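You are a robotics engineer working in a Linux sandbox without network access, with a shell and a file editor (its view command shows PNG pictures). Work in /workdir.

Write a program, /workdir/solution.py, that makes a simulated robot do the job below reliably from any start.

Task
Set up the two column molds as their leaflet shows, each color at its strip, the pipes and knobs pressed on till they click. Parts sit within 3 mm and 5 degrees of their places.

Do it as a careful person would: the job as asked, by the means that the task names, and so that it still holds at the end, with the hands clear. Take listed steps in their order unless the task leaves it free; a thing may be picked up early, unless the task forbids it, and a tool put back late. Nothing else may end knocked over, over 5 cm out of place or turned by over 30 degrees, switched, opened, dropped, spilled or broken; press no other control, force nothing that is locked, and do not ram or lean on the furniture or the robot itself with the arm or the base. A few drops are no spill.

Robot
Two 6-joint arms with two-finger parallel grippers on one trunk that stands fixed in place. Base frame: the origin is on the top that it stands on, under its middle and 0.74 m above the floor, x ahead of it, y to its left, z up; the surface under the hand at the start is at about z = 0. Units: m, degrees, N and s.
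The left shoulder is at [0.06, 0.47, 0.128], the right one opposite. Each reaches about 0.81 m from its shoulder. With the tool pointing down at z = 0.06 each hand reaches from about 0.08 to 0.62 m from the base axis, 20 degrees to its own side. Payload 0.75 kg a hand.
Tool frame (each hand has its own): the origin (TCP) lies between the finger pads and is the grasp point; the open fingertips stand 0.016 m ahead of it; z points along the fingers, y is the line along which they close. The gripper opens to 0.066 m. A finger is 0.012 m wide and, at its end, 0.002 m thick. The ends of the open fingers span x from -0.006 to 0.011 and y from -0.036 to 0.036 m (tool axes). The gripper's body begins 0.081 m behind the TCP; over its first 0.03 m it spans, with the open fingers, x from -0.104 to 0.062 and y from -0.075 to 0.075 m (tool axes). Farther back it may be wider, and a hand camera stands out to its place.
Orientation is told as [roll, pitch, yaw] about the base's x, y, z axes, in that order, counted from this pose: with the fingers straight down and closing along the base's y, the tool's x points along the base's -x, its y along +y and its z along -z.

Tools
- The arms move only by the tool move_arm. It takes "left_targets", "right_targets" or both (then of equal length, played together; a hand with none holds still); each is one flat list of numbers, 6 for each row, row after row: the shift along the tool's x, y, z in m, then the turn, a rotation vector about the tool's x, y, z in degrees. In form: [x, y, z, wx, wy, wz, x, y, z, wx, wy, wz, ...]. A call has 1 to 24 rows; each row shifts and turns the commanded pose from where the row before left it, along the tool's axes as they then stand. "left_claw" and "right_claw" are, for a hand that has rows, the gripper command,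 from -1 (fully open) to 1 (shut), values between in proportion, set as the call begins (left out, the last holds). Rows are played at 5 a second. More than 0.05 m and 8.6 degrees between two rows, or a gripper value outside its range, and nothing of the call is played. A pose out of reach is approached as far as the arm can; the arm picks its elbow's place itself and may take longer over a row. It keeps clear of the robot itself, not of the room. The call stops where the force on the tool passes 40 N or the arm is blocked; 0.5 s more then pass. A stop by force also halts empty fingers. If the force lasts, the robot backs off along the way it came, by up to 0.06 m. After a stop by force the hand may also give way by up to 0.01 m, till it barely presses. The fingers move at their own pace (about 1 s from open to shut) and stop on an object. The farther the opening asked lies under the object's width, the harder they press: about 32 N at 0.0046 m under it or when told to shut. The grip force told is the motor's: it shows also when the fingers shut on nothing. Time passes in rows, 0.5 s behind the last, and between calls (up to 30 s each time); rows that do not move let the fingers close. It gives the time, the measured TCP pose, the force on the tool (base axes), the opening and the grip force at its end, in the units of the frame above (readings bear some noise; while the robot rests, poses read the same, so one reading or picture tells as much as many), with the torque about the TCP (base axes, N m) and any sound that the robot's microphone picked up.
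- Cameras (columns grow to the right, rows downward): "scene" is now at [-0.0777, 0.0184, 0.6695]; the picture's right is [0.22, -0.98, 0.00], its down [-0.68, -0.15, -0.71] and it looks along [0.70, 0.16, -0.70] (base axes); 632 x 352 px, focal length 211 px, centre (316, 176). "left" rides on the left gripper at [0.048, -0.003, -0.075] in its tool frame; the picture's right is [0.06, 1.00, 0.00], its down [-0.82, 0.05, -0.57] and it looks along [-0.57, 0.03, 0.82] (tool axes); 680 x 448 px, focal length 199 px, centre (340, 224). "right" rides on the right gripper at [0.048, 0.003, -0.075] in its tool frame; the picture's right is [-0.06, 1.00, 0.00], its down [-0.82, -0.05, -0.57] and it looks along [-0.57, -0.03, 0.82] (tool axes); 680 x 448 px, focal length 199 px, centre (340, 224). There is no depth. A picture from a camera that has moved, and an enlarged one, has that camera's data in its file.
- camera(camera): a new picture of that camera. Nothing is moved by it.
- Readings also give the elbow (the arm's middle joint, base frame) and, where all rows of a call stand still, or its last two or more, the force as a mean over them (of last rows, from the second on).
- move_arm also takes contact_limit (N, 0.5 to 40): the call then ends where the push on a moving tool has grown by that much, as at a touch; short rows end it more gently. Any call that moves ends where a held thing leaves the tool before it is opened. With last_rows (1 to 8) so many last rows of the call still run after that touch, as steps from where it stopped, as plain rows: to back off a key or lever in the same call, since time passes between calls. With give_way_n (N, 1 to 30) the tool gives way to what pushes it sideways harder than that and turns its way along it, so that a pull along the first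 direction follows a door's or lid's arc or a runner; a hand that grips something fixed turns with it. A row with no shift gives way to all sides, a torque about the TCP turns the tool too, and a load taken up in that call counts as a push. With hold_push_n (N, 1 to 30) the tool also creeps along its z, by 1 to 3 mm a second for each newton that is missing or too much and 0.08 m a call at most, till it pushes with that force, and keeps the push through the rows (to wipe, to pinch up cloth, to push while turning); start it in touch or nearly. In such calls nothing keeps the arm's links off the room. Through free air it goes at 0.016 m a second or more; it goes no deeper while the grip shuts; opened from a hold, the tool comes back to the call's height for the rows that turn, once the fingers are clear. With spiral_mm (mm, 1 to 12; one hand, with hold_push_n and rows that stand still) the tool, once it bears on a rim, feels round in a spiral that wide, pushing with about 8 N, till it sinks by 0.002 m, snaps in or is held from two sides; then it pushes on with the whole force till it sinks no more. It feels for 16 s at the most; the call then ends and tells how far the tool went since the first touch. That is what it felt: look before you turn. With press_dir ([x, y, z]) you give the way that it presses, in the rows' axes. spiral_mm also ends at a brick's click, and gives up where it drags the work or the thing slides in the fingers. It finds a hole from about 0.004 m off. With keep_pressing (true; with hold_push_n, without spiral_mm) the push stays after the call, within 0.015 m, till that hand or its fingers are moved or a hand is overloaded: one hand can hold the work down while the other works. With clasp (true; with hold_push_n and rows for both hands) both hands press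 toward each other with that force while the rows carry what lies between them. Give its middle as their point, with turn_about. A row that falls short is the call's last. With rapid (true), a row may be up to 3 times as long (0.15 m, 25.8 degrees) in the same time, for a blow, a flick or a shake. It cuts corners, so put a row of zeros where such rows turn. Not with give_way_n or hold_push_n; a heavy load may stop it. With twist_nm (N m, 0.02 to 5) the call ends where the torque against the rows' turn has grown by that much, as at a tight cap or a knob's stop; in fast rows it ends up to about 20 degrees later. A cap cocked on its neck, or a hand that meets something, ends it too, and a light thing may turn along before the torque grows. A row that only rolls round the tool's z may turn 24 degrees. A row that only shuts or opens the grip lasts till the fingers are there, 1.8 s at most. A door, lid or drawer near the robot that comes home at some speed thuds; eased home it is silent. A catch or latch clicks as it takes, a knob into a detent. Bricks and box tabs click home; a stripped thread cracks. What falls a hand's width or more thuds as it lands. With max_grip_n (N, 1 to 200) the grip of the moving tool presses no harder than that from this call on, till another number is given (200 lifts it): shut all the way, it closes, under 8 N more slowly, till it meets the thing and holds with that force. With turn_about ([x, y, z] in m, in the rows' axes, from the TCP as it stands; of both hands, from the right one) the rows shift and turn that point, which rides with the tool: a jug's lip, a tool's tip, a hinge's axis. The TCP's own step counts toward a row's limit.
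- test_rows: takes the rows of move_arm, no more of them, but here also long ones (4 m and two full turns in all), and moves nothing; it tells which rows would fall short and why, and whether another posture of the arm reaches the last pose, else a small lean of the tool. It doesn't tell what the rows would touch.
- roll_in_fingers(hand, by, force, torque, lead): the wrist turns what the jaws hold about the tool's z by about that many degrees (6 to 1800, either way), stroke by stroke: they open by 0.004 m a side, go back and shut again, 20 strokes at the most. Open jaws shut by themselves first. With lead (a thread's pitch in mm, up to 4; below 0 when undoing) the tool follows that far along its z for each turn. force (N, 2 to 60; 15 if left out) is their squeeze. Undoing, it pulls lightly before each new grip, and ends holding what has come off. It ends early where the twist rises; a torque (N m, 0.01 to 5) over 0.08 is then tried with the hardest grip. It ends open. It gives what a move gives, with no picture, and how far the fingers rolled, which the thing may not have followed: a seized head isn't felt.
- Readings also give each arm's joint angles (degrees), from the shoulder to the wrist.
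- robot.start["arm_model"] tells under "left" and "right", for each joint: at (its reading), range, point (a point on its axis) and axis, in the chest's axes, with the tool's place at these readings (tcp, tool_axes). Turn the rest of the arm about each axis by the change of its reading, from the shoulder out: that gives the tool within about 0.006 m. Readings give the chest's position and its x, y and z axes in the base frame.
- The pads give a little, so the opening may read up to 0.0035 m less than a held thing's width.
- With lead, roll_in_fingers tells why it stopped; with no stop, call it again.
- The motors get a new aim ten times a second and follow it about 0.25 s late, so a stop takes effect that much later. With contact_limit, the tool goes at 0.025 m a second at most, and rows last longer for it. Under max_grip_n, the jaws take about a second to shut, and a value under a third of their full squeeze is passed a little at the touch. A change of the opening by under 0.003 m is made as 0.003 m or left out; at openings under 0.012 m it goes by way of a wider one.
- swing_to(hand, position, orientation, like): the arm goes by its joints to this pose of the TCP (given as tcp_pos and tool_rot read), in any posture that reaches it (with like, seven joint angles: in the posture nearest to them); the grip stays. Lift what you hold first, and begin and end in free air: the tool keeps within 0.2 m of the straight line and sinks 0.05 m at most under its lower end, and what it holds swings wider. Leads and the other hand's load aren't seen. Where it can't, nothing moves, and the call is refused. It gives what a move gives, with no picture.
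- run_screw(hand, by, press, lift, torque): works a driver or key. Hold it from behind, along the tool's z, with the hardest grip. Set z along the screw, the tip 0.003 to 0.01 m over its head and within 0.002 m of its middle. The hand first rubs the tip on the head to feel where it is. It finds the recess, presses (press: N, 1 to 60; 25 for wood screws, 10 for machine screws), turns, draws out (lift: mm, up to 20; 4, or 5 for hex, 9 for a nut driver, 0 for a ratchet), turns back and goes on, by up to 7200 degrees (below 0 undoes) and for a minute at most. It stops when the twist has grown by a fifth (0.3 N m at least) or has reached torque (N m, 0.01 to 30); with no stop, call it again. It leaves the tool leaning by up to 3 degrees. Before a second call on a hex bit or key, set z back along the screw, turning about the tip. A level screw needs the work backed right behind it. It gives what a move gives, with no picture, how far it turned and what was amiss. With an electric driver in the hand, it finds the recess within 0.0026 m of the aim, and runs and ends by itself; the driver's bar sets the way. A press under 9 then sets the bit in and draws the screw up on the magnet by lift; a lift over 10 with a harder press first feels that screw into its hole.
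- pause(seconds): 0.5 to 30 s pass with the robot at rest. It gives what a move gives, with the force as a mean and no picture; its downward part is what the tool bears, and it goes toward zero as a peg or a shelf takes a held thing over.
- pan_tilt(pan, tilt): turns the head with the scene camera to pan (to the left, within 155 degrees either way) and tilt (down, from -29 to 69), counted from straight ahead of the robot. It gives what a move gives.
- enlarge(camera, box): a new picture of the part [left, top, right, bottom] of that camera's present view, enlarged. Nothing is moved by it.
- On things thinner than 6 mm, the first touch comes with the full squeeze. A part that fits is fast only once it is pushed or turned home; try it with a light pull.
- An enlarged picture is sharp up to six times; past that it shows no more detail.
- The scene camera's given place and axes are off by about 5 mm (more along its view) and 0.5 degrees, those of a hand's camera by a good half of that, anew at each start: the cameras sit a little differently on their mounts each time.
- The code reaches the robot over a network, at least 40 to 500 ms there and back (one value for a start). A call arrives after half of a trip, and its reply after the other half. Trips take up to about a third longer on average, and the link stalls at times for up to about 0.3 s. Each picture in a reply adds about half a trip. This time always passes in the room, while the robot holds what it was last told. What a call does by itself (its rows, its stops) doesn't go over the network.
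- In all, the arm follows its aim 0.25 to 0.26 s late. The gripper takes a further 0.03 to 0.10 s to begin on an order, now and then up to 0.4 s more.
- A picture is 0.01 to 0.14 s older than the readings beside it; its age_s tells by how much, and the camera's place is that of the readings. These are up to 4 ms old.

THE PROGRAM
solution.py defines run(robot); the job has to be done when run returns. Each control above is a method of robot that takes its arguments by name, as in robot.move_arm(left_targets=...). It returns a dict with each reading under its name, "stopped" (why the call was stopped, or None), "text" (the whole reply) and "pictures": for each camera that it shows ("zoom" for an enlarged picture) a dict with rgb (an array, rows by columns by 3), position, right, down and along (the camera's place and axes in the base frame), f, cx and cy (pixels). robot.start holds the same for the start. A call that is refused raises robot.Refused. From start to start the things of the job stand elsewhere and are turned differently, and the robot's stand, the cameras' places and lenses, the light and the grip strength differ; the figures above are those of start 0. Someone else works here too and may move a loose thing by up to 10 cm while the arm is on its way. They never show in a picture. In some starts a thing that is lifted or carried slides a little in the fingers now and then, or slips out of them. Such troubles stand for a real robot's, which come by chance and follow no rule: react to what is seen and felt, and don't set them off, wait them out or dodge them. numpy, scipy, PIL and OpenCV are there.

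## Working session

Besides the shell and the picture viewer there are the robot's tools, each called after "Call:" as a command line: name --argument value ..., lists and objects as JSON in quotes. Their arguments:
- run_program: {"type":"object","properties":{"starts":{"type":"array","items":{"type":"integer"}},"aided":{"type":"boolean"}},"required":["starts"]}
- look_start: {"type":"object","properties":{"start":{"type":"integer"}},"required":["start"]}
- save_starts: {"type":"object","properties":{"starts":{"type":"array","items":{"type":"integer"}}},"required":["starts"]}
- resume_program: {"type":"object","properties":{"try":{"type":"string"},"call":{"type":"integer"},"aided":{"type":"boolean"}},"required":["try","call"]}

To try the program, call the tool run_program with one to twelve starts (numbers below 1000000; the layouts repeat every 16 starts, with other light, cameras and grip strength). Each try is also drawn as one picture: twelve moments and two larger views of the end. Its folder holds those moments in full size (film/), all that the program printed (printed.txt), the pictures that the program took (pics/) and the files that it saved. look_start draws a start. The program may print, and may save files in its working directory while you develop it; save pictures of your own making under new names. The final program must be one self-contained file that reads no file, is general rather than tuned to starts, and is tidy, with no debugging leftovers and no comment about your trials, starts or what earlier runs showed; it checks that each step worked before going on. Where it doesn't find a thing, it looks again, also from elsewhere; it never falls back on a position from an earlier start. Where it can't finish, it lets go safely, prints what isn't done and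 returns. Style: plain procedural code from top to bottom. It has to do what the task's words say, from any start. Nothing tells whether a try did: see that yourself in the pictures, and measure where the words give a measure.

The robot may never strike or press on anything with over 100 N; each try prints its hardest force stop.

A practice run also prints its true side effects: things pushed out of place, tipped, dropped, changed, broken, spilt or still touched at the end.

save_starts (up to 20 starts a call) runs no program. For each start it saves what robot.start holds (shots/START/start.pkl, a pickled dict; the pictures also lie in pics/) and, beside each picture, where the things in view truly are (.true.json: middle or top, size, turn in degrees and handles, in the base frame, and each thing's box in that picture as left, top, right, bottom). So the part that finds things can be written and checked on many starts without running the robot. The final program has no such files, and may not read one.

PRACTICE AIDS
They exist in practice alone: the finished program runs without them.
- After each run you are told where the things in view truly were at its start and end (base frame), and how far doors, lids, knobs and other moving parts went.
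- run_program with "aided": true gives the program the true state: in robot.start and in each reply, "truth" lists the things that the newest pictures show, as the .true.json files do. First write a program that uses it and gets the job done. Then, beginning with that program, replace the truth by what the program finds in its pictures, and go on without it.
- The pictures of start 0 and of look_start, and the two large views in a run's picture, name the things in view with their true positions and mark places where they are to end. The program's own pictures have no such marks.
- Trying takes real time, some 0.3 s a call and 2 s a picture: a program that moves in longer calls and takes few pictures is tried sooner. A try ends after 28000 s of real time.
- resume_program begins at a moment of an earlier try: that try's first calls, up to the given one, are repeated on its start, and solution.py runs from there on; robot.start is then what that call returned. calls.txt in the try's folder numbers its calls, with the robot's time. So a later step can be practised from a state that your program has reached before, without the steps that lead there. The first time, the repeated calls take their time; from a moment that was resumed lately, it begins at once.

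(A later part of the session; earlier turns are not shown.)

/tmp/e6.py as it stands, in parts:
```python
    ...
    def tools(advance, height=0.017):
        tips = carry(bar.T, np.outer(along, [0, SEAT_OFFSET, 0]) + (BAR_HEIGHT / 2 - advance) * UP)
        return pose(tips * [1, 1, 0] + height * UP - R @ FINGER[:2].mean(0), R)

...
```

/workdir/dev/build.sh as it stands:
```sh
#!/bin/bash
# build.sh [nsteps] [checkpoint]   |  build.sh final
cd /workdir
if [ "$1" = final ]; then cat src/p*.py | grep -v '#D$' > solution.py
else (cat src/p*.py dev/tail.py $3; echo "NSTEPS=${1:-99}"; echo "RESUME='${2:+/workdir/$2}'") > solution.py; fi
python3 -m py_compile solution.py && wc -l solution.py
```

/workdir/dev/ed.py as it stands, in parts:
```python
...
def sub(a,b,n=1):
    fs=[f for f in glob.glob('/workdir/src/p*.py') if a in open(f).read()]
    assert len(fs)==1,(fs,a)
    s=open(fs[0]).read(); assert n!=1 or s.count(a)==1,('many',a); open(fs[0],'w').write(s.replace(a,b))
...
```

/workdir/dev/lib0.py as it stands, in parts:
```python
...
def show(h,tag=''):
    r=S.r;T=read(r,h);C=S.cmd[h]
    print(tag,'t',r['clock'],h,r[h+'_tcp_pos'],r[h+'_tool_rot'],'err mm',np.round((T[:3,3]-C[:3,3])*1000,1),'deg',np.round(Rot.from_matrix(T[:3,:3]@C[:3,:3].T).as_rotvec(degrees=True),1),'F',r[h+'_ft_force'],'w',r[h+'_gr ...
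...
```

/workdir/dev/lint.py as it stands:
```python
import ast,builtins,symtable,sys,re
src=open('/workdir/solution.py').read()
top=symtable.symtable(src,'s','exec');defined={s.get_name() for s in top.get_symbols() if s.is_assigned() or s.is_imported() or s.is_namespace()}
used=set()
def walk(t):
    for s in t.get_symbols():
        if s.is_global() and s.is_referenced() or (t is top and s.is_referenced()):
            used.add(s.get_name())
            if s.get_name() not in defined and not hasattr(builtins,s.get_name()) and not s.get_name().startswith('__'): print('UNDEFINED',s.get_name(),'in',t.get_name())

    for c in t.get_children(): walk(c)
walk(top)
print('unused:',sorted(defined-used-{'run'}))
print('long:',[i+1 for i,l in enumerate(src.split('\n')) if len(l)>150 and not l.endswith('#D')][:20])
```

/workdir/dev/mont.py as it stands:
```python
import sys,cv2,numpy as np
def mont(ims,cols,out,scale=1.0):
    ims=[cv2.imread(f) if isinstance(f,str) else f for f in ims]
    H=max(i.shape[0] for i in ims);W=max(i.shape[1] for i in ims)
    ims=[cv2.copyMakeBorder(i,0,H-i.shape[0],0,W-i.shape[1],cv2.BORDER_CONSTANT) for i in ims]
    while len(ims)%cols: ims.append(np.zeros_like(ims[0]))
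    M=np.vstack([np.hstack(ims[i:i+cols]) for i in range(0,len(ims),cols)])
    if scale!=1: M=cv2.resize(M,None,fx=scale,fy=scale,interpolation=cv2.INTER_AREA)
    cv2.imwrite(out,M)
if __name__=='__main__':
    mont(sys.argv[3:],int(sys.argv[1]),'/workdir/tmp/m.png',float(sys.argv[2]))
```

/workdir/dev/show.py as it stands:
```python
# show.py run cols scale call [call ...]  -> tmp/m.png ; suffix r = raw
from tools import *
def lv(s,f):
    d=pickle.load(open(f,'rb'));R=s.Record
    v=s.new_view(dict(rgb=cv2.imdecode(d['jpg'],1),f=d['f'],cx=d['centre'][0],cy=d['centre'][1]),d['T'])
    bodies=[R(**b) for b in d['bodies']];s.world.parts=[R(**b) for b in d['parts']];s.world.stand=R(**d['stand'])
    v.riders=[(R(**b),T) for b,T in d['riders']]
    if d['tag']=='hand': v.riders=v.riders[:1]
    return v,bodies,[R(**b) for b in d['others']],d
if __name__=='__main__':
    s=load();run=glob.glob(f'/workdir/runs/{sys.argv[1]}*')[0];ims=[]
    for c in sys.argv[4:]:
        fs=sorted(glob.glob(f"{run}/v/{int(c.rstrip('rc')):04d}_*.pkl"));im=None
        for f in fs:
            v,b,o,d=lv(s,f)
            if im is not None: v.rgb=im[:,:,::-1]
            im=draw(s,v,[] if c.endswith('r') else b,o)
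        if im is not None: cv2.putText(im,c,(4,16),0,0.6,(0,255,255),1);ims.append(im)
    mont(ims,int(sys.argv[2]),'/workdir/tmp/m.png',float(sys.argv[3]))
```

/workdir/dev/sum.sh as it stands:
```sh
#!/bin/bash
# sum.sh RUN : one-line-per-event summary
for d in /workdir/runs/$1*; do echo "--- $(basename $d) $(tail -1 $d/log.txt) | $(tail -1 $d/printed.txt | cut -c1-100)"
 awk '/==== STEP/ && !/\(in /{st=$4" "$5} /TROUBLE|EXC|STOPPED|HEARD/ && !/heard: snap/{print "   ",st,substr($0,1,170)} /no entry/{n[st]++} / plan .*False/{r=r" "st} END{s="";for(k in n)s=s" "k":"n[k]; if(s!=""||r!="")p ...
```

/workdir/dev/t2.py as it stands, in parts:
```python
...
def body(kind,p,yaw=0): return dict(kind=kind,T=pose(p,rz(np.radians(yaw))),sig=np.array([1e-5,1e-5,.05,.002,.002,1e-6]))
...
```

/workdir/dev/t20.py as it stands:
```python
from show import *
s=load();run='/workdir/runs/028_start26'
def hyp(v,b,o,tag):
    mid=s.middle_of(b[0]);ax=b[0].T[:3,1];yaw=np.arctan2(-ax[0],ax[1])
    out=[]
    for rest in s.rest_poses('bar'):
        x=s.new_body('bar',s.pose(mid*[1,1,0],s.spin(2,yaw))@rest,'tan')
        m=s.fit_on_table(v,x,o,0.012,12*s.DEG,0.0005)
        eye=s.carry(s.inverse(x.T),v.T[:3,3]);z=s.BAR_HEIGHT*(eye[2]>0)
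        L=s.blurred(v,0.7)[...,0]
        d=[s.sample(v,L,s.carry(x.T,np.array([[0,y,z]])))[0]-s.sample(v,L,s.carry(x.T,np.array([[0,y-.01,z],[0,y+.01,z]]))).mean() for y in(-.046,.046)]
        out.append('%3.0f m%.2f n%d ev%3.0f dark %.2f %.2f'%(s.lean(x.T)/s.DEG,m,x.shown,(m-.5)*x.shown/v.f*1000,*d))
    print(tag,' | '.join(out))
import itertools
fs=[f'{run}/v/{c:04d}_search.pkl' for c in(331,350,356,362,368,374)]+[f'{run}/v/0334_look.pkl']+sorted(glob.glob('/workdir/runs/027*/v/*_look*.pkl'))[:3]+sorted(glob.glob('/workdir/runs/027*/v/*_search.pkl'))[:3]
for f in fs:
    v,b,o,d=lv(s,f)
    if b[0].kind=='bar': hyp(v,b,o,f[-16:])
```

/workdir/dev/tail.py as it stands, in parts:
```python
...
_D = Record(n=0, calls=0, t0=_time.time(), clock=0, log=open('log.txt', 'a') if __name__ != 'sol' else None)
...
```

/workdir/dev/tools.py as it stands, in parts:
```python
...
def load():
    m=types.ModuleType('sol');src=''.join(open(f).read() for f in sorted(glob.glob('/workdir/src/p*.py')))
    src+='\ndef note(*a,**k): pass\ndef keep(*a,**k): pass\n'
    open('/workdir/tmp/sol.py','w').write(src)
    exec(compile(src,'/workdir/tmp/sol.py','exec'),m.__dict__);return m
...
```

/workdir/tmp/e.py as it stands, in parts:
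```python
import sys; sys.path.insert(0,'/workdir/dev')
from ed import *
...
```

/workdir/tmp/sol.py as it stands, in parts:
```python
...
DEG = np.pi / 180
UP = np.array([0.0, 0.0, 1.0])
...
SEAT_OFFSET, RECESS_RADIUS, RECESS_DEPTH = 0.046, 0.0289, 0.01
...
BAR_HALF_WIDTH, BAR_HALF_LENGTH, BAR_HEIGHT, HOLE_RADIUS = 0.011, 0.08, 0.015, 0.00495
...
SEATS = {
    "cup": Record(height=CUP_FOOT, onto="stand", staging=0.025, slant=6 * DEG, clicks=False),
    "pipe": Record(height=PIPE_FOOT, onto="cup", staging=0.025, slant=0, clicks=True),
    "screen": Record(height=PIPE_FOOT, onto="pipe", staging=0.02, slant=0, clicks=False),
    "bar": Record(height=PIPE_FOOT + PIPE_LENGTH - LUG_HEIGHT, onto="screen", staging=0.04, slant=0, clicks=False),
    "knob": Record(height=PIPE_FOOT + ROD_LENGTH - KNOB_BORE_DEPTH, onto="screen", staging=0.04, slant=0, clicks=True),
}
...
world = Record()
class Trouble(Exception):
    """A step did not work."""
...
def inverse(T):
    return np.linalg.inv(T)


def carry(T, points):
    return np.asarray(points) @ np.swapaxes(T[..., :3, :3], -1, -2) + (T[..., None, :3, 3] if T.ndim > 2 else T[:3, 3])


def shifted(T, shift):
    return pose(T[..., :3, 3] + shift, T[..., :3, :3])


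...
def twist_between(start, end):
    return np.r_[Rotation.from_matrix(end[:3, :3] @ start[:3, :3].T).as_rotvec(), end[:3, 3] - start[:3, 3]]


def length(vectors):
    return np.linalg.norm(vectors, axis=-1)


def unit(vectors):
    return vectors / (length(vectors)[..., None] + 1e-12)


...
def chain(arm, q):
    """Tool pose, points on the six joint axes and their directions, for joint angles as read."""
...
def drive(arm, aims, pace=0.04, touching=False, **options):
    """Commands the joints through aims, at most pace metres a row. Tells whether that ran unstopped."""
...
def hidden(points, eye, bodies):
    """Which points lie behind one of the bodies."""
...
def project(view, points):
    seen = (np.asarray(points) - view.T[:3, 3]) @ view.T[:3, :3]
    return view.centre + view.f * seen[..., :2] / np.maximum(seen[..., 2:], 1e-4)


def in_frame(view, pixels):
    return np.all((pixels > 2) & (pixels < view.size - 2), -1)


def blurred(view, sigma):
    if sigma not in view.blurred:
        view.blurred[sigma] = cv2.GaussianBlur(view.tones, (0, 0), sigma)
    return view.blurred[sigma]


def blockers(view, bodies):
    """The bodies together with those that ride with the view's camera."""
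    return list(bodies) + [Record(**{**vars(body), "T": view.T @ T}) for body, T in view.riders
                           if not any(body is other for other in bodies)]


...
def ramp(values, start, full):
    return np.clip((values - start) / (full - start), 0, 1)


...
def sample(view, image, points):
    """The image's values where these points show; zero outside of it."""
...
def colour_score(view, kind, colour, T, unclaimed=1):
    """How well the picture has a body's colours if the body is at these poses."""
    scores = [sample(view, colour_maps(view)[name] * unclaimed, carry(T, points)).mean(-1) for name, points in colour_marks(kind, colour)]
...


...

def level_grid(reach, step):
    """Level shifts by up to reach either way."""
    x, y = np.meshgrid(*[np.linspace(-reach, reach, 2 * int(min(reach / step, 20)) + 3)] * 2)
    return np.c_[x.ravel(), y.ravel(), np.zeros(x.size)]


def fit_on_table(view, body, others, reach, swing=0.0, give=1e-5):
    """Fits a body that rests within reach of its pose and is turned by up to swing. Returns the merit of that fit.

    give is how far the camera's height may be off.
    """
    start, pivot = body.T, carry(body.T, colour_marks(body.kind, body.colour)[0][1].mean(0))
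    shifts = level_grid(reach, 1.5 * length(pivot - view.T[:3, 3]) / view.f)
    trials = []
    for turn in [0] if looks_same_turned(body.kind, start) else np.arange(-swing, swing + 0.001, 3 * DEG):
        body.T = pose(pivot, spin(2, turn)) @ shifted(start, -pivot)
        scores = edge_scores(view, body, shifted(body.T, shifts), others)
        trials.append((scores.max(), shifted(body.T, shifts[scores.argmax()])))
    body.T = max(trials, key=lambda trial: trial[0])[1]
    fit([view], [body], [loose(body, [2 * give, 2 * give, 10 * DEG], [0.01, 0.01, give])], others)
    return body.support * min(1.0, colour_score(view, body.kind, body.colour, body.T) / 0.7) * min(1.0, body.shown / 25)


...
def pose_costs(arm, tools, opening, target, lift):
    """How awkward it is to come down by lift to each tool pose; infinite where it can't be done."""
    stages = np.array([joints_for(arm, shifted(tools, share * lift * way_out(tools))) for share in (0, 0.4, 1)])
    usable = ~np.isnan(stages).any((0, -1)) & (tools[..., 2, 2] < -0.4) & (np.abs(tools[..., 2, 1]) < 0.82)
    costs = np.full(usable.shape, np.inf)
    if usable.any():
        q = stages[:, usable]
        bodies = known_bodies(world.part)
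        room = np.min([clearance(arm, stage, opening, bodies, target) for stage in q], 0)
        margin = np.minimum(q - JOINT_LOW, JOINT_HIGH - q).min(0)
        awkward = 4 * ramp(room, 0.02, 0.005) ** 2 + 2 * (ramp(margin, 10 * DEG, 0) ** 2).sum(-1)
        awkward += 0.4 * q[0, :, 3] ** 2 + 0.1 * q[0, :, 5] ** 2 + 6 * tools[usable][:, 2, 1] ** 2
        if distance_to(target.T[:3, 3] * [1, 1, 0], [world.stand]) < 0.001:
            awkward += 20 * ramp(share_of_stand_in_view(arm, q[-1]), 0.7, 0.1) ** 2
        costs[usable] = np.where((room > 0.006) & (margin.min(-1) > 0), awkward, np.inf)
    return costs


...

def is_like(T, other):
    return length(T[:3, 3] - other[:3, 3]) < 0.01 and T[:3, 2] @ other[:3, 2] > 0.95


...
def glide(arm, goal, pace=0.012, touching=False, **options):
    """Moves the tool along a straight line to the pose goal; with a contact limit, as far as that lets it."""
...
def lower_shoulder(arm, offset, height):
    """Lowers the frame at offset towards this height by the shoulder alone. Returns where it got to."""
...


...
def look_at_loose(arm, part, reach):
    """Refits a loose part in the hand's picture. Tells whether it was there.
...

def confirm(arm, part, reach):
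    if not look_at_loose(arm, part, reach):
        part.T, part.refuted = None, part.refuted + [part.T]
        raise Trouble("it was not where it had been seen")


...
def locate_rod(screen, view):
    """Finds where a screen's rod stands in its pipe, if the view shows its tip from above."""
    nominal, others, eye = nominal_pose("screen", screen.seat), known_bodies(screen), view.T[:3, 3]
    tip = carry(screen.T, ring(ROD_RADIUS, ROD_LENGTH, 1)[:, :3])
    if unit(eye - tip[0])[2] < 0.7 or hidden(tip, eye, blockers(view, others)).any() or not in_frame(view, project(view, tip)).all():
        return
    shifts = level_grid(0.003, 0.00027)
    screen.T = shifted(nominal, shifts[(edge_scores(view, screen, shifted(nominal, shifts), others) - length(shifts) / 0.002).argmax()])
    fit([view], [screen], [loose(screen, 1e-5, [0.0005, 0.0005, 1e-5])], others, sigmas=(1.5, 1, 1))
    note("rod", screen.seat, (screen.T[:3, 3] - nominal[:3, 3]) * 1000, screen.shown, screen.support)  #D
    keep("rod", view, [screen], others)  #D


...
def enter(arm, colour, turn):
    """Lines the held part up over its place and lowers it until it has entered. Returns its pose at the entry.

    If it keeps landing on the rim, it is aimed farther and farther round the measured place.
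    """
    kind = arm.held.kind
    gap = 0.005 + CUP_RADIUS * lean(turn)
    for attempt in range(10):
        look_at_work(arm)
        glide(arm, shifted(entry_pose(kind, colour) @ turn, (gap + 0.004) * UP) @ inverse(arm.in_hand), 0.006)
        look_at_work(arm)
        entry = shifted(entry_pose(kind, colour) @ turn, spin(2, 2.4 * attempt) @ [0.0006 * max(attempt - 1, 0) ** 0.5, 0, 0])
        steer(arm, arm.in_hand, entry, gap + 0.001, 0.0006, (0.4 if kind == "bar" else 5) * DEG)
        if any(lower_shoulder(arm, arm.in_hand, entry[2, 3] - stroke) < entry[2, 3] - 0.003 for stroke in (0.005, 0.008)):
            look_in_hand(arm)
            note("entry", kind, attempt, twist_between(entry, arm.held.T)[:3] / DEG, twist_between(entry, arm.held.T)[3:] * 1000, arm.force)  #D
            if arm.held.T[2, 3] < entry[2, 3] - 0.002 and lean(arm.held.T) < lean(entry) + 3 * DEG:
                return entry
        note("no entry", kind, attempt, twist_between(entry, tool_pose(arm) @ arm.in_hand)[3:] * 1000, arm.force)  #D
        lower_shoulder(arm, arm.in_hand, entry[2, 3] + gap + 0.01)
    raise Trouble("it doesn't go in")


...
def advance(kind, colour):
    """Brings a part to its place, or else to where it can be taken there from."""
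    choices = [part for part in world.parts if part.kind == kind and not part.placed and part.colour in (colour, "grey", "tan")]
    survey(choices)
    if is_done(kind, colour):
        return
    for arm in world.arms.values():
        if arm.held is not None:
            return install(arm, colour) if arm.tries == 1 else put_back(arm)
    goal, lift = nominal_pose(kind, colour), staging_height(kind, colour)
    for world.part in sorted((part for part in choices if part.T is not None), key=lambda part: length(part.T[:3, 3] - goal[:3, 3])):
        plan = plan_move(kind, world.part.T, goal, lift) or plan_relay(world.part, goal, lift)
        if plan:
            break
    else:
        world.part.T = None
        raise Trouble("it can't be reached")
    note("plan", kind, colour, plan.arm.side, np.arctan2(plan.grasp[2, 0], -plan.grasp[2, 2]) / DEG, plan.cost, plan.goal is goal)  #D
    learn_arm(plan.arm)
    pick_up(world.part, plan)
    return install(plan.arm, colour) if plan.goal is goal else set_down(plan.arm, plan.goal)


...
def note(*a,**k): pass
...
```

View /workdir/tmp/m.png

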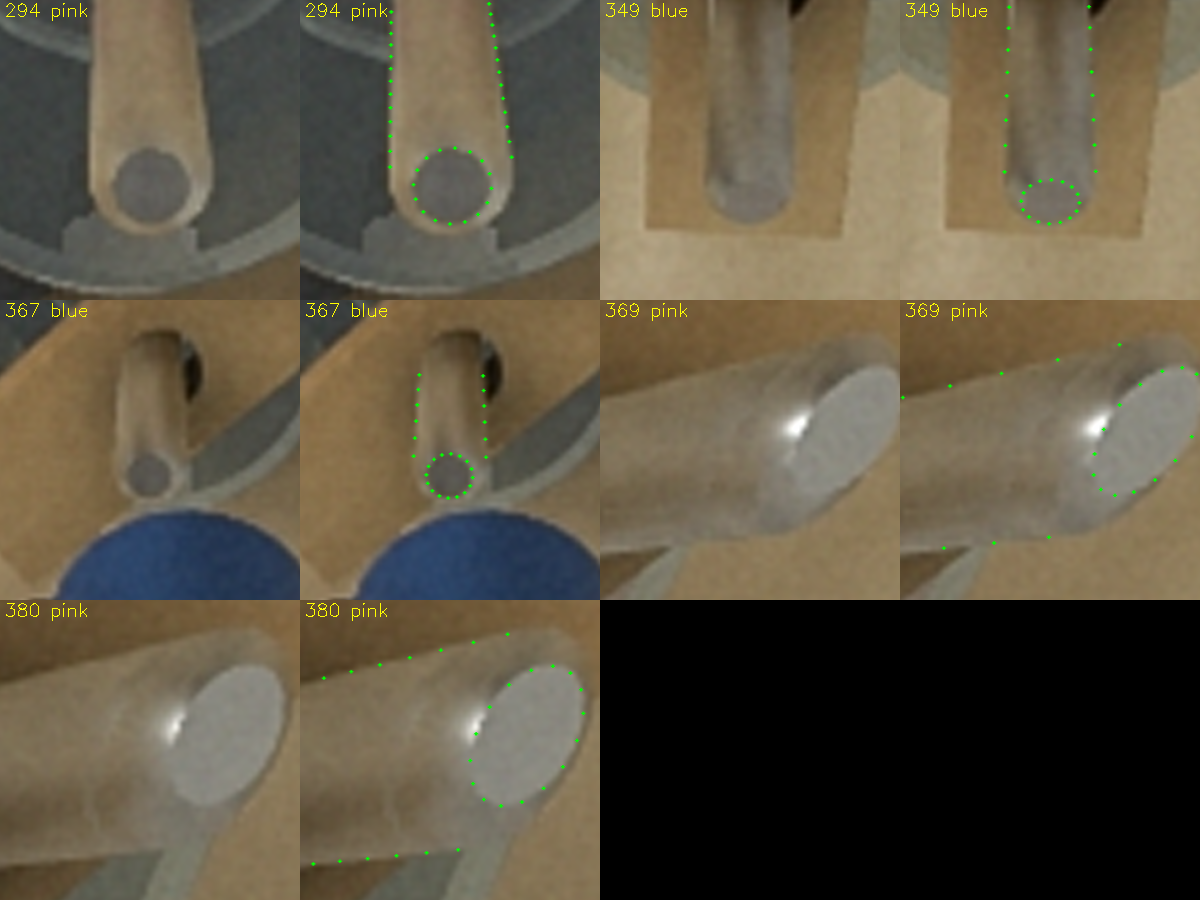

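```bash
cd /workdir; for d in runs/01[89]_* runs/020_* runs/028_*; do awk -v d=$(basename $d) '/==== STEP \(in knob/{c=substr($5,5,4); on=1; s=d" "c":"} on&&$2=="rod"&&$3==c{s=s" rod"$4$5} on&&/no entry knob/{s=s" miss"$6$7} on&&$2=="entry"{print s" HIT"$8$9; on=0}' $d/log.txt; done | cut -c1-220
```

```text
018_start1 blue: rod[0.117-0.316 HIT[2.0-2.2
018_start1 pink: rod[0.283-0.224 HIT[-3.13.0
018_start7 blue: rod[-0.9-0.4 HIT[1.2-0.4
018_start7 pink: rod[-0.650.57 HIT[0.30.6
019_start0 blue: miss[1.9-0.9 HIT[-0.40.5
019_start0 pink: HIT[0.60.7
019_start2 blue: HIT[-1.00.2
019_start2 pink: HIT[-0.00.3
019_start3 blue: HIT[0.2-0.5
019_start3 pink: HIT[0.9-0.7
019_start6 blue: HIT[0.7-0.5
019_start6 pink: HIT[-0.5-0.1
019_start8 blue: HIT[-0.40.2
019_start8 pink: HIT[-0.2-0.2
020_start10 blue: miss[1.2-0.8 HIT[-1.2-1.6
020_start10 pink: HIT[-0.6-1.0
020_start12 blue: HIT[-0.2-0.7
020_start12 pink: HIT[-0.5-0.8
020_start13 blue: miss[0.61.0 HIT[0.2-1.4
020_start13 pink: HIT[0.70.5
020_start14 blue: HIT[1.1-0.0
020_start14 pink: HIT[0.10.5
020_start15 blue: miss[2.6-1.3 miss[-1.4-0.7 HIT[0.40.4
020_start15 pink: HIT[0.2-0.3
020_start5 blue: miss[-0.2-1.7 HIT[-1.1-0.6
020_start5 pink: HIT[0.3-1.4
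020_start9 blue: HIT[0.10.9
020_start9 pink: HIT[-0.7-0.7
028_start11 blue: rod[0.86-0.04 HIT[-1.00.1
028_start11 pink: HIT[-0.9-0.8
028_start17 blue: HIT[0.60.5
028_start17 pink: HIT[-0.00.5
028_start21 blue: rod[-1.10.5 HIT[-0.10.1
028_start21 pink: miss[-0.4-0.1 miss[0.9-0.4 HIT[0.3-0.2
028_start22 blue: rod[0.29-0.85 HIT[0.3-0.8
028_start22 pink: HIT[-0.7-1.2
028_start23 blue: rod[-0.3350.525 HIT[-1.30.6
028_start23 pink: HIT[1.20.5
028_start31 blue: rod[0.78-0.69 miss[1.5-0.3 miss[1.20.1 HIT[-0.40.7
028_start31 pink: HIT[1.30.9
028_start4 blue: rod[-0.4-1.2 HIT[-0.3-1.0
028_start4 pink: miss[-0.3-2.0 miss[-1.7-0.5 miss[-0.6-0.7 miss[-0.2-2.3 miss[-1.4-1.2 miss[-0.3-1.3 miss[0.201-0.543 HIT[-0.60.4
```

```bash
cd /workdir && cat dev/ed.py && cat > tmp/e1.py <<'EOF'
import sys; sys.path.insert(0,'/workdir/dev')
from ed import *
sub('''    return body.support * min(1.0, colour_score(view, body.kind, body.colour, body.T) / 0.7) * min(1.0, body.shown / 25)
''','''    merit = body.support * min(1.0, colour_score(view, body.kind, body.colour, body.T) / 0.7) * min(1.0, body.shown / 25)
    return merit * (0.7 + 0.3 * darkness_of_holes(view, body, others) if body.kind == "bar" else 1)
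''')
sub('''def level_grid(reach, step):''','''def darkness_of_holes(view, bar, others):
    """From 0 to 1, how dark the picture is where the bar's holes should show. It tells which side the bar lies on."""
    sight = unit(carry(inverse(bar.T), view.T[:3, 3]))
    spots = carry(bar.T, [[[0, y + beside, BAR_HEIGHT * (sight[2] > 0)] for beside in (0, -0.01, 0.01)] for y in (-SEAT_OFFSET, SEAT_OFFSET)])
    light = sample(view, blurred(view, 0.7)[..., 0], spots[~hidden(spots[:, 0], view.T[:3, 3], others)])
    return ramp(light @ [1, -0.5, -0.5], -0.1, -0.5).mean() if len(light) and abs(sight[2]) > 0.3 else 0.7


def level_grid(reach, step):''')
sub('''        world.part.T = None
        raise Trouble("it can't be reached")''','''        refute(world.part)
        raise Trouble("it can't be reached")''')
sub('''def confirm(arm, part, reach):
    if not look_at_loose(arm, part, reach):
        part.T, part.refuted = None, part.refuted + [part.T]
''','''def confirm(arm, part, reach):
    if not look_at_loose(arm, part, reach):
        refute(part)
''')
sub('''def is_like(T, other):''','''def refute(part):
    """Forgets a part's pose, and has later searches doubt it."""
    part.T, part.refuted = None, part.refuted + [part.T]


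def is_like(T, other):''')
sub('''onto="screen", staging=0.04, slant=0, clicks=True)''','''onto="screen", staging=0.06, slant=0, clicks=True)''')
sub('''        lower_shoulder(arm, arm.in_hand, entry[2, 3] + gap + 0.01)
''','''        glide(arm, shifted(entry, SEATS[kind].staging * UP) @ inverse(arm.in_hand), 0.006)
''')
sub('''        awkward += 0.4 * q[0, :, 3] ** 2 + 0.1 * q[0, :, 5] ** 2 + 6 * tools[usable][:, 2, 1] ** 2
''','''        awkward += 0.4 * q[0, :, 3] ** 2 + 0.1 * q[0, :, 5] ** 2 + 6 * tools[usable][:, 2, 1] ** 2
        awkward += 3 * ramp(q[..., 2].max(0), 125 * DEG, 155 * DEG) ** 2
''')
sub('''    if unit(eye - tip[0])[2] < 0.7 or hidden(tip, eye, blockers(view, others)).any() or not in_frame(view, project(view, tip)).all():
        return
''','''    if min(unit(tip[0] - eye) @ np.c_[-UP, view.T[:3, 2]]) < 0.8:
        return
    if hidden(tip, eye, blockers(view, others)).any() or not in_frame(view, project(view, tip)).all():
        return
''')
EOF
python3 tmp/e1.py && python3 dev/lint.py; cd dev; python3 t20.py | cut -c1-200
```

```text
import glob
def sub(a,b,n=1):
    fs=[f for f in glob.glob('/workdir/src/p*.py') if a in open(f).read()]
    assert len(fs)==1,(fs,a)
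    s=open(fs[0]).read(); assert n!=1 or s.count(a)==1,('many',a); open(fs[0],'w').write(s.replace(a,b))
def func(name,new):
    """replace top-level function"""
    import re
    for f in glob.glob('/workdir/src/p*.py'):
        s=open(f).read();m=re.search(r'^def %s\(.*?(?=^\n\n(?:def |@|# -)|\Z)'%name,s,re.S|re.M)
        if m:
            new=new.strip('\n')+'\n' if new.strip() else ''
            a,b=m.span()
            if not new: a-=2
            open(f,'w').write(s[:a]+new+s[b:]);return
    raise Exception(name)
UNDEFINED experiment in run
unused: ['_copy']
long: [1764, 1777, 1779, 1783]
/0331_search.pkl   0 m0.96 n313 ev 91 dark -1.23 -1.23 | 180 m0.84 n417 ev 88 dark -1.07 -0.97 |  90 m0.46 n420 ev-10 dark -0.02 0.02 |  90 m0.48 n364 ev -4 dark -0.01 -0.01
/0350_search.pkl   0 m0.63 n327 ev 26 dark -0.26 0.13 | 180 m0.59 n447 ev 25 dark -0.01 0.02 |  90 m0.76 n447 ev 69 dark -0.76 -0.91 |  90 m0.48 n373 ev -5 dark -0.05 0.05
/0356_search.pkl   0 m0.58 n327 ev 16 dark -0.24 0.10 | 180 m0.57 n447 ev 18 dark 0.01 0.00 |  90 m0.75 n447 ev 67 dark -0.77 -0.83 |  90 m0.48 n373 ev -3 dark -0.11 -0.05
/0362_search.pkl   0 m0.62 n327 ev 24 dark -0.22 0.08 | 180 m0.58 n447 ev 21 dark 0.03 -0.03 |  90 m0.75 n447 ev 66 dark -0.89 -0.89 |  90 m0.50 n373 ev -0 dark -0.03 -0.09
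/0368_search.pkl   0 m0.60 n327 ev 20 dark -0.10 -0.07 | 180 m0.60 n447 ev 27 dark 0.02 0.00 |  90 m0.77 n447 ev 71 dark -0.91 -0.84 |  90 m0.50 n373 ev -1 dark -0.05 0.00
/0374_search.pkl   0 m0.64 n327 ev 26 dark -0.20 0.04 | 180 m0.59 n447 ev 23 dark 0.03 0.00 |  90 m0.77 n447 ev 70 dark -0.89 -0.87 |  90 m0.47 n373 ev -8 dark -0.11 -0.04
/v/0334_look.pkl   0 m1.00 n210 ev361 dark -1.62 -0.52 | 180 m0.64 n334 ev158 dark -1.49 -0.54 |  90 m0.30 n279 ev-192 dark 0.60 0.36 |  90 m0.20 n383 ev-396 dark -0.01 0.99
/v/0295_look.pkl   0 m0.20 n310 ev-241 dark 0.02 -0.03 | 180 m0.18 n450 ev-368 dark -0.03 -0.00 |  90 m0.79 n434 ev331 dark 0.12 -0.16 |  90 m0.52 n374 ev 24 dark -0.23 0.20
v/0295_lookf.pkl   0 m0.37 n310 ev-101 dark -0.24 -0.08 | 180 m0.32 n450 ev-210 dark 0.14 0.01 |  90 m0.53 n374 ev 30 dark 0.16 -0.11 |  90 m0.79 n437 ev327 dark 0.18 0.12
/v/0303_look.pkl   0 m0.37 n324 ev-116 dark 0.02 0.01 | 180 m0.32 n462 ev-224 dark 0.10 -0.02 |  90 m0.53 n377 ev 34 dark -0.07 -0.17 |  90 m0.81 n449 ev376 dark -0.21 0.23
/0290_search.pkl   0 m0.28 n249 ev-42 dark -0.50 -0.27 | 180 m0.37 n337 ev-34 dark -1.08 -0.57 |  90 m0.62 n280 ev 25 dark -1.14 -0.53 |  90 m0.45 n337 ev-13 dark -0.25 0.04
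/0328_search.pkl   0 m0.39 n305 ev-25 dark -0.02 0.02 | 180 m0.47 n412 ev -9 dark 0.00 0.01 |  90 m0.52 n413 ev  8 dark -0.03 0.02 |  90 m0.79 n352 ev 79 dark -0.88 -0.70
/0330_search.pkl   0 m0.46 n302 ev -9 dark -0.00 0.01 | 180 m0.48 n412 ev -7 dark 0.00 0.00 |  90 m0.51 n413 ev  3 dark -0.01 -0.04 |  90 m0.78 n352 ev 77 dark -0.76 -0.62
```

```bash
cd /workdir; for r in 019_start4 020_start10 020_start13 028_start31 028_start4 028_start26; do echo "== $r"; grep -B4 -A9 'left the tool' runs/$r/log.txt | grep -v -E 'travel|follow' | cut -c1-130 | head -14; done; python3 - <<'EOF'
import json,sys,numpy as np
sys.path.insert(0,'dev')
from tools import *
s=load()
for r in '019_start4 020_start10 020_start13 028_start31 028_start4 028_start26'.split():
    try: L=[json.loads(l) for l in open(f'runs/{r}/drive.jsonl')]
    except Exception as e: print(r,e); continue
    for i,d in enumerate(L):
        if d['stopped']:
            sg=-1 if d['side']=='left' else 1
            arm=s.Record(sign=sg,shoulder=s.SHOULDER*[1,-sg,1])
            print(r,d['held'],[(x['by'],s.chain(arm,np.array(x['q'])*s.DEG)[0][:3,3].round(3),x['clock']) for x in L[i-2:i+1]])
EOF
```

```text
== 019_start4
85 look cup [0.023 -0.041 -0.108] [-0.236 0.041 0.310] 0.99 231
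85   steer [-0.320 -0.471 -0.337] [-0.217 0.003] 5.62
86   steer [0.018 -0.298 -0.446] [-0.152 0.221] 0.82
87 gripped 0.055 [-0.071 0.223 0.445] [0.06 -0.36 0.81]
88 STOPPED stopped in row 7 (left hand): the held thing left the tool; the commanded pose is now the measured one
88 TROUBLE it slipped out of the fingers
89   glide [0.63 0.73 0.11] [0.2 0.6 -6.5]
94 search cup grey [0.476 0.171 0.012] 0.020 0.93 0.93 66.24
94 search cup grey [0.476 0.171 0.012] 179.99 0.92 0.92 47.87
94 plan cup pink left 0.00 2.26 True
97 look cup [0.0 -0.0 3.2] [0.2 -3.6 0.7] 0.81 265
--
298   steer [0.414 -0.013 -0.078] [-1.0 0.3] 1.50
299 gripped 0.021 [0.098 0.304 0.107] [-0.8 -1.1 1.4]
== 020_start10
164   steer [-0.346 0.086 0.166] [0.85 0.55] 1.07
165 gripped 0.048 [0.038 -0.273 -0.214] [1.0 0.9 0.4]
166   glide [-0.332 -0.367 0.005] [1.0 -0.7 4.9]
167 in hand pipe [-0.081 0.452 -0.566] [0.59 0.39 0.89] (0.561 0.505) 186 0.048
168 STOPPED stopped in row 5 (left hand): the held thing left the tool; the commanded pose is now the measured one
168 HEARD heard: thud
168 TROUBLE it slipped out of the fingers
169   glide [-0.575 -0.195 0.133] [0.5 -0.6 7.2]
174 search pipe grey [0.448 -0.052 0.025] 90.04 0.94 0.94 93.11
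174 plan pipe blue left 60.00 1.36 True
177 look pipe [-0.194 0.004 0.346] [1.4 -0.5 -0.8] 0.72 203
== 020_start13
76 look cup [0.001 0.000 0.009] [0.284 -0.058 0.084] 0.97 224
76   steer [-0.507 -0.320 -0.048] [0.443 0.234] 4.98
77   steer [-0.296 -0.319 0.222] [0.308 0.400] -0.427
78 gripped 0.055 [-0.209 -0.431 -0.222] [-0.012 0.501 -0.412]
79 STOPPED stopped in row 8 (left hand): the held thing left the tool; the commanded pose is now the measured one
79 TROUBLE it slipped out of the fingers
80   glide [-0.61 -0.09 0.09] [0.4 -0.3 3.9]
85 search cup grey [0.162 0.017 0.012] 0.038 0.96 0.96 94.67
85 search cup grey [0.162 0.017 0.012] 179.96 0.95 0.95 64.71
85 search cup grey [0.157 0.018 0.028] 89.98 0.500 0.500 11.95
85 plan cup pink left 0.00 1.82 True
== 028_start31
45   steer [-0.75 -0.31 0.08] [-0.3 -1.5] 5.71
46   steer [-0.398 -0.213 0.080] [0.5 -1.9] 0.201
47   steer [-0.175 -0.195 0.062] [1.0 -0.8] -1.39
48 gripped 0.055 [-0.414 0.165 -0.063] [0.9 1.5 -1.4]
49 STOPPED stopped in row 9 (left hand): the held thing left the tool; the commanded pose is now the measured one
49 TROUBLE it slipped out of the fingers
50   glide [-0.355 -0.136 -0.226] [0.6 -0.8 3.0]
55 search cup grey [0.195 0.083 0.012] 0.008 0.97 0.97 92.59
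55 search cup grey [0.195 0.083 0.012] 179.99 0.97 0.97 62.51
55 search cup grey [0.191 0.082 0.028] 90.00 0.536 0.536 15.41
55 plan cup blue left 0.00 2.63 True
== 028_start4
84 look cup [0.2 -0.1 -1.7] [-0.3 -0.6 1.4] 0.98 232
84   steer [-0.1 -0.4 -1.7] [0.7 -0.9] 4.97
85   steer [-0.139 -0.261 -0.527] [0.30 -0.62] -0.228
86 gripped 0.055 [0.329 -0.038 0.523] [0.32 -0.79 -0.24]
87 STOPPED stopped in row 9 (left hand): the held thing left the tool; the commanded pose is now the measured one
87 TROUBLE it slipped out of the fingers
88   glide [-0.214 -0.312 -0.040] [0.7 -0.0 4.0]
93 search cup grey [0.420 0.227 0.012] 0.006 0.89 0.89 64.74
93 search cup grey [0.420 0.227 0.012] 179.99 0.86 0.86 43.47
93 plan cup pink left 0.00 2.17 True
96 look cup [-0.1 -0.1 -3.4] [1.7 -3.2 0.2] 0.98 261
== 028_start26
340   steer [-0.36 -0.69 0.08] [0.396 0.006] 0.72
341 gripped 0.021 [0.303 -0.588 -0.080] [-0.43 -0.00 0.74]
342   glide [-0.141 -0.190 0.067] [0.0 -0.3 1.0]
343 in hand bar [0.004 0.019 -0.038] [0.419 -0.263 0.024] (1.05 1.00) 236 0.021
344 STOPPED stopped in row 5 (left hand): the held thing left the tool; the commanded pose is now the measured one
344 TROUBLE it slipped out of the fingers
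345   glide [-0.349 -0.289 0.090] [-0.5 -0.8 4.3]
350 search bar tan [0.395 0.273 0.008] 0.003 0.84 0.84 85.07
350 search bar tan [0.398 0.275 0.007] 180.00 0.72 0.72 83.88
350 search bar tan [0.398 0.275 0.011] 90.00 0.73 0.73 72.35
350 search bar tan [0.396 0.271 0.011] 89.99 0.73 0.73 88.04
351 search bar tan [0.412 0.265 0.008] 0.006 0.80 0.80 76.27
019_start4 cup [('steer', array([0.484, 0.181, 0.03 ]), 105.5), ('set_grip', array([0.483, 0.182, 0.029]), 106.8), ('glide', array([0.483, 0.182, 0.066]), 109.3)]
019_start4 bar [('set_grip', array([0.468, 0.049, 0.017]), 398.0), ('glide', array([0.478, 0.047, 0.077]), 400.6), ('travel', array([0.48 , 0.046, 0.074]), 402.0)]
020_start10 pipe [('set_grip', array([ 0.41 , -0.087,  0.028]), 241.6), ('glide', array([ 0.409, -0.086,  0.083]), 244.2), ('travel', array([ 0.394, -0.069,  0.168]), 246.9)]
020_start13 cup [('steer', array([0.17 , 0.017, 0.027]), 99.1), ('set_grip', array([0.17 , 0.017, 0.027]), 101.2), ('glide', array([0.17 , 0.017, 0.074]), 103.3)]
028_start31 cup [('steer', array([0.195, 0.099, 0.029]), 73.7), ('set_grip', array([0.196, 0.099, 0.029]), 75.5), ('glide', array([0.194, 0.099, 0.088]), 78.6)]
028_start4 cup [('steer', array([0.438, 0.235, 0.029]), 110.1), ('set_grip', array([0.439, 0.234, 0.029]), 111.5), ('glide', array([0.439, 0.234, 0.086]), 113.8)]
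028_start26 bar [('set_grip', array([0.378, 0.291, 0.022]), 621.9), ('glide', array([0.378, 0.291, 0.081]), 624.7), ('travel', array([0.397, 0.23 , 0.17 ]), 627.8)]
```

```bash
cd /workdir && cat > dev/fault.py <<'EOF'


# ---- practice only: let parts fall to test the recoveries
import sys as _sys
_drive = drive
_P = dict(cup=0.25, pipe=0.25, screen=0.6, bar=0.5, knob=0.6)
def drive(arm, aims, pace=0.04, touching=False, **options):
    if not hasattr(_D, 'rng'): _D.rng = np.random.default_rng(int(world.robot.start['pictures']['scene']['rgb'].sum()))
    if arm.held is not None and _sys._getframe(1).f_code.co_name == 'travel' and not getattr(arm.held, 'tested', False):
        arm.held.tested = True
        if _D.rng.random() < _P[arm.held.kind]:
            q0 = arm.aim; d = length(twist_between(chain(arm, q0)[0], chain(arm, aims[0])[0])[3:]) + 1e-6
            a = _D.rng.choice([0, 0, 0.03, 0.08]); b = a + 0.07
            note('FAULT', arm.held.kind, a)
            if a: _drive(arm, [q0 + (aims[0] - q0) * min(a / d, 0.5)], pace, True)
            _drive(arm, [q0 + (aims[0] - q0) * min(b / d, 1)], pace, True, **{arm.side + '_claw': -1})
    return _drive(arm, aims, pace, touching, **options)
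EOF
sed -i 's#/TROUBLE|EXC|STOPPED|HEARD/#/TROUBLE|EXC|STOPPED|HEARD|FAULT/#' dev/sum.sh; dev/build.sh 99 "" dev/fault.py
```

```text
1854 solution.py
```

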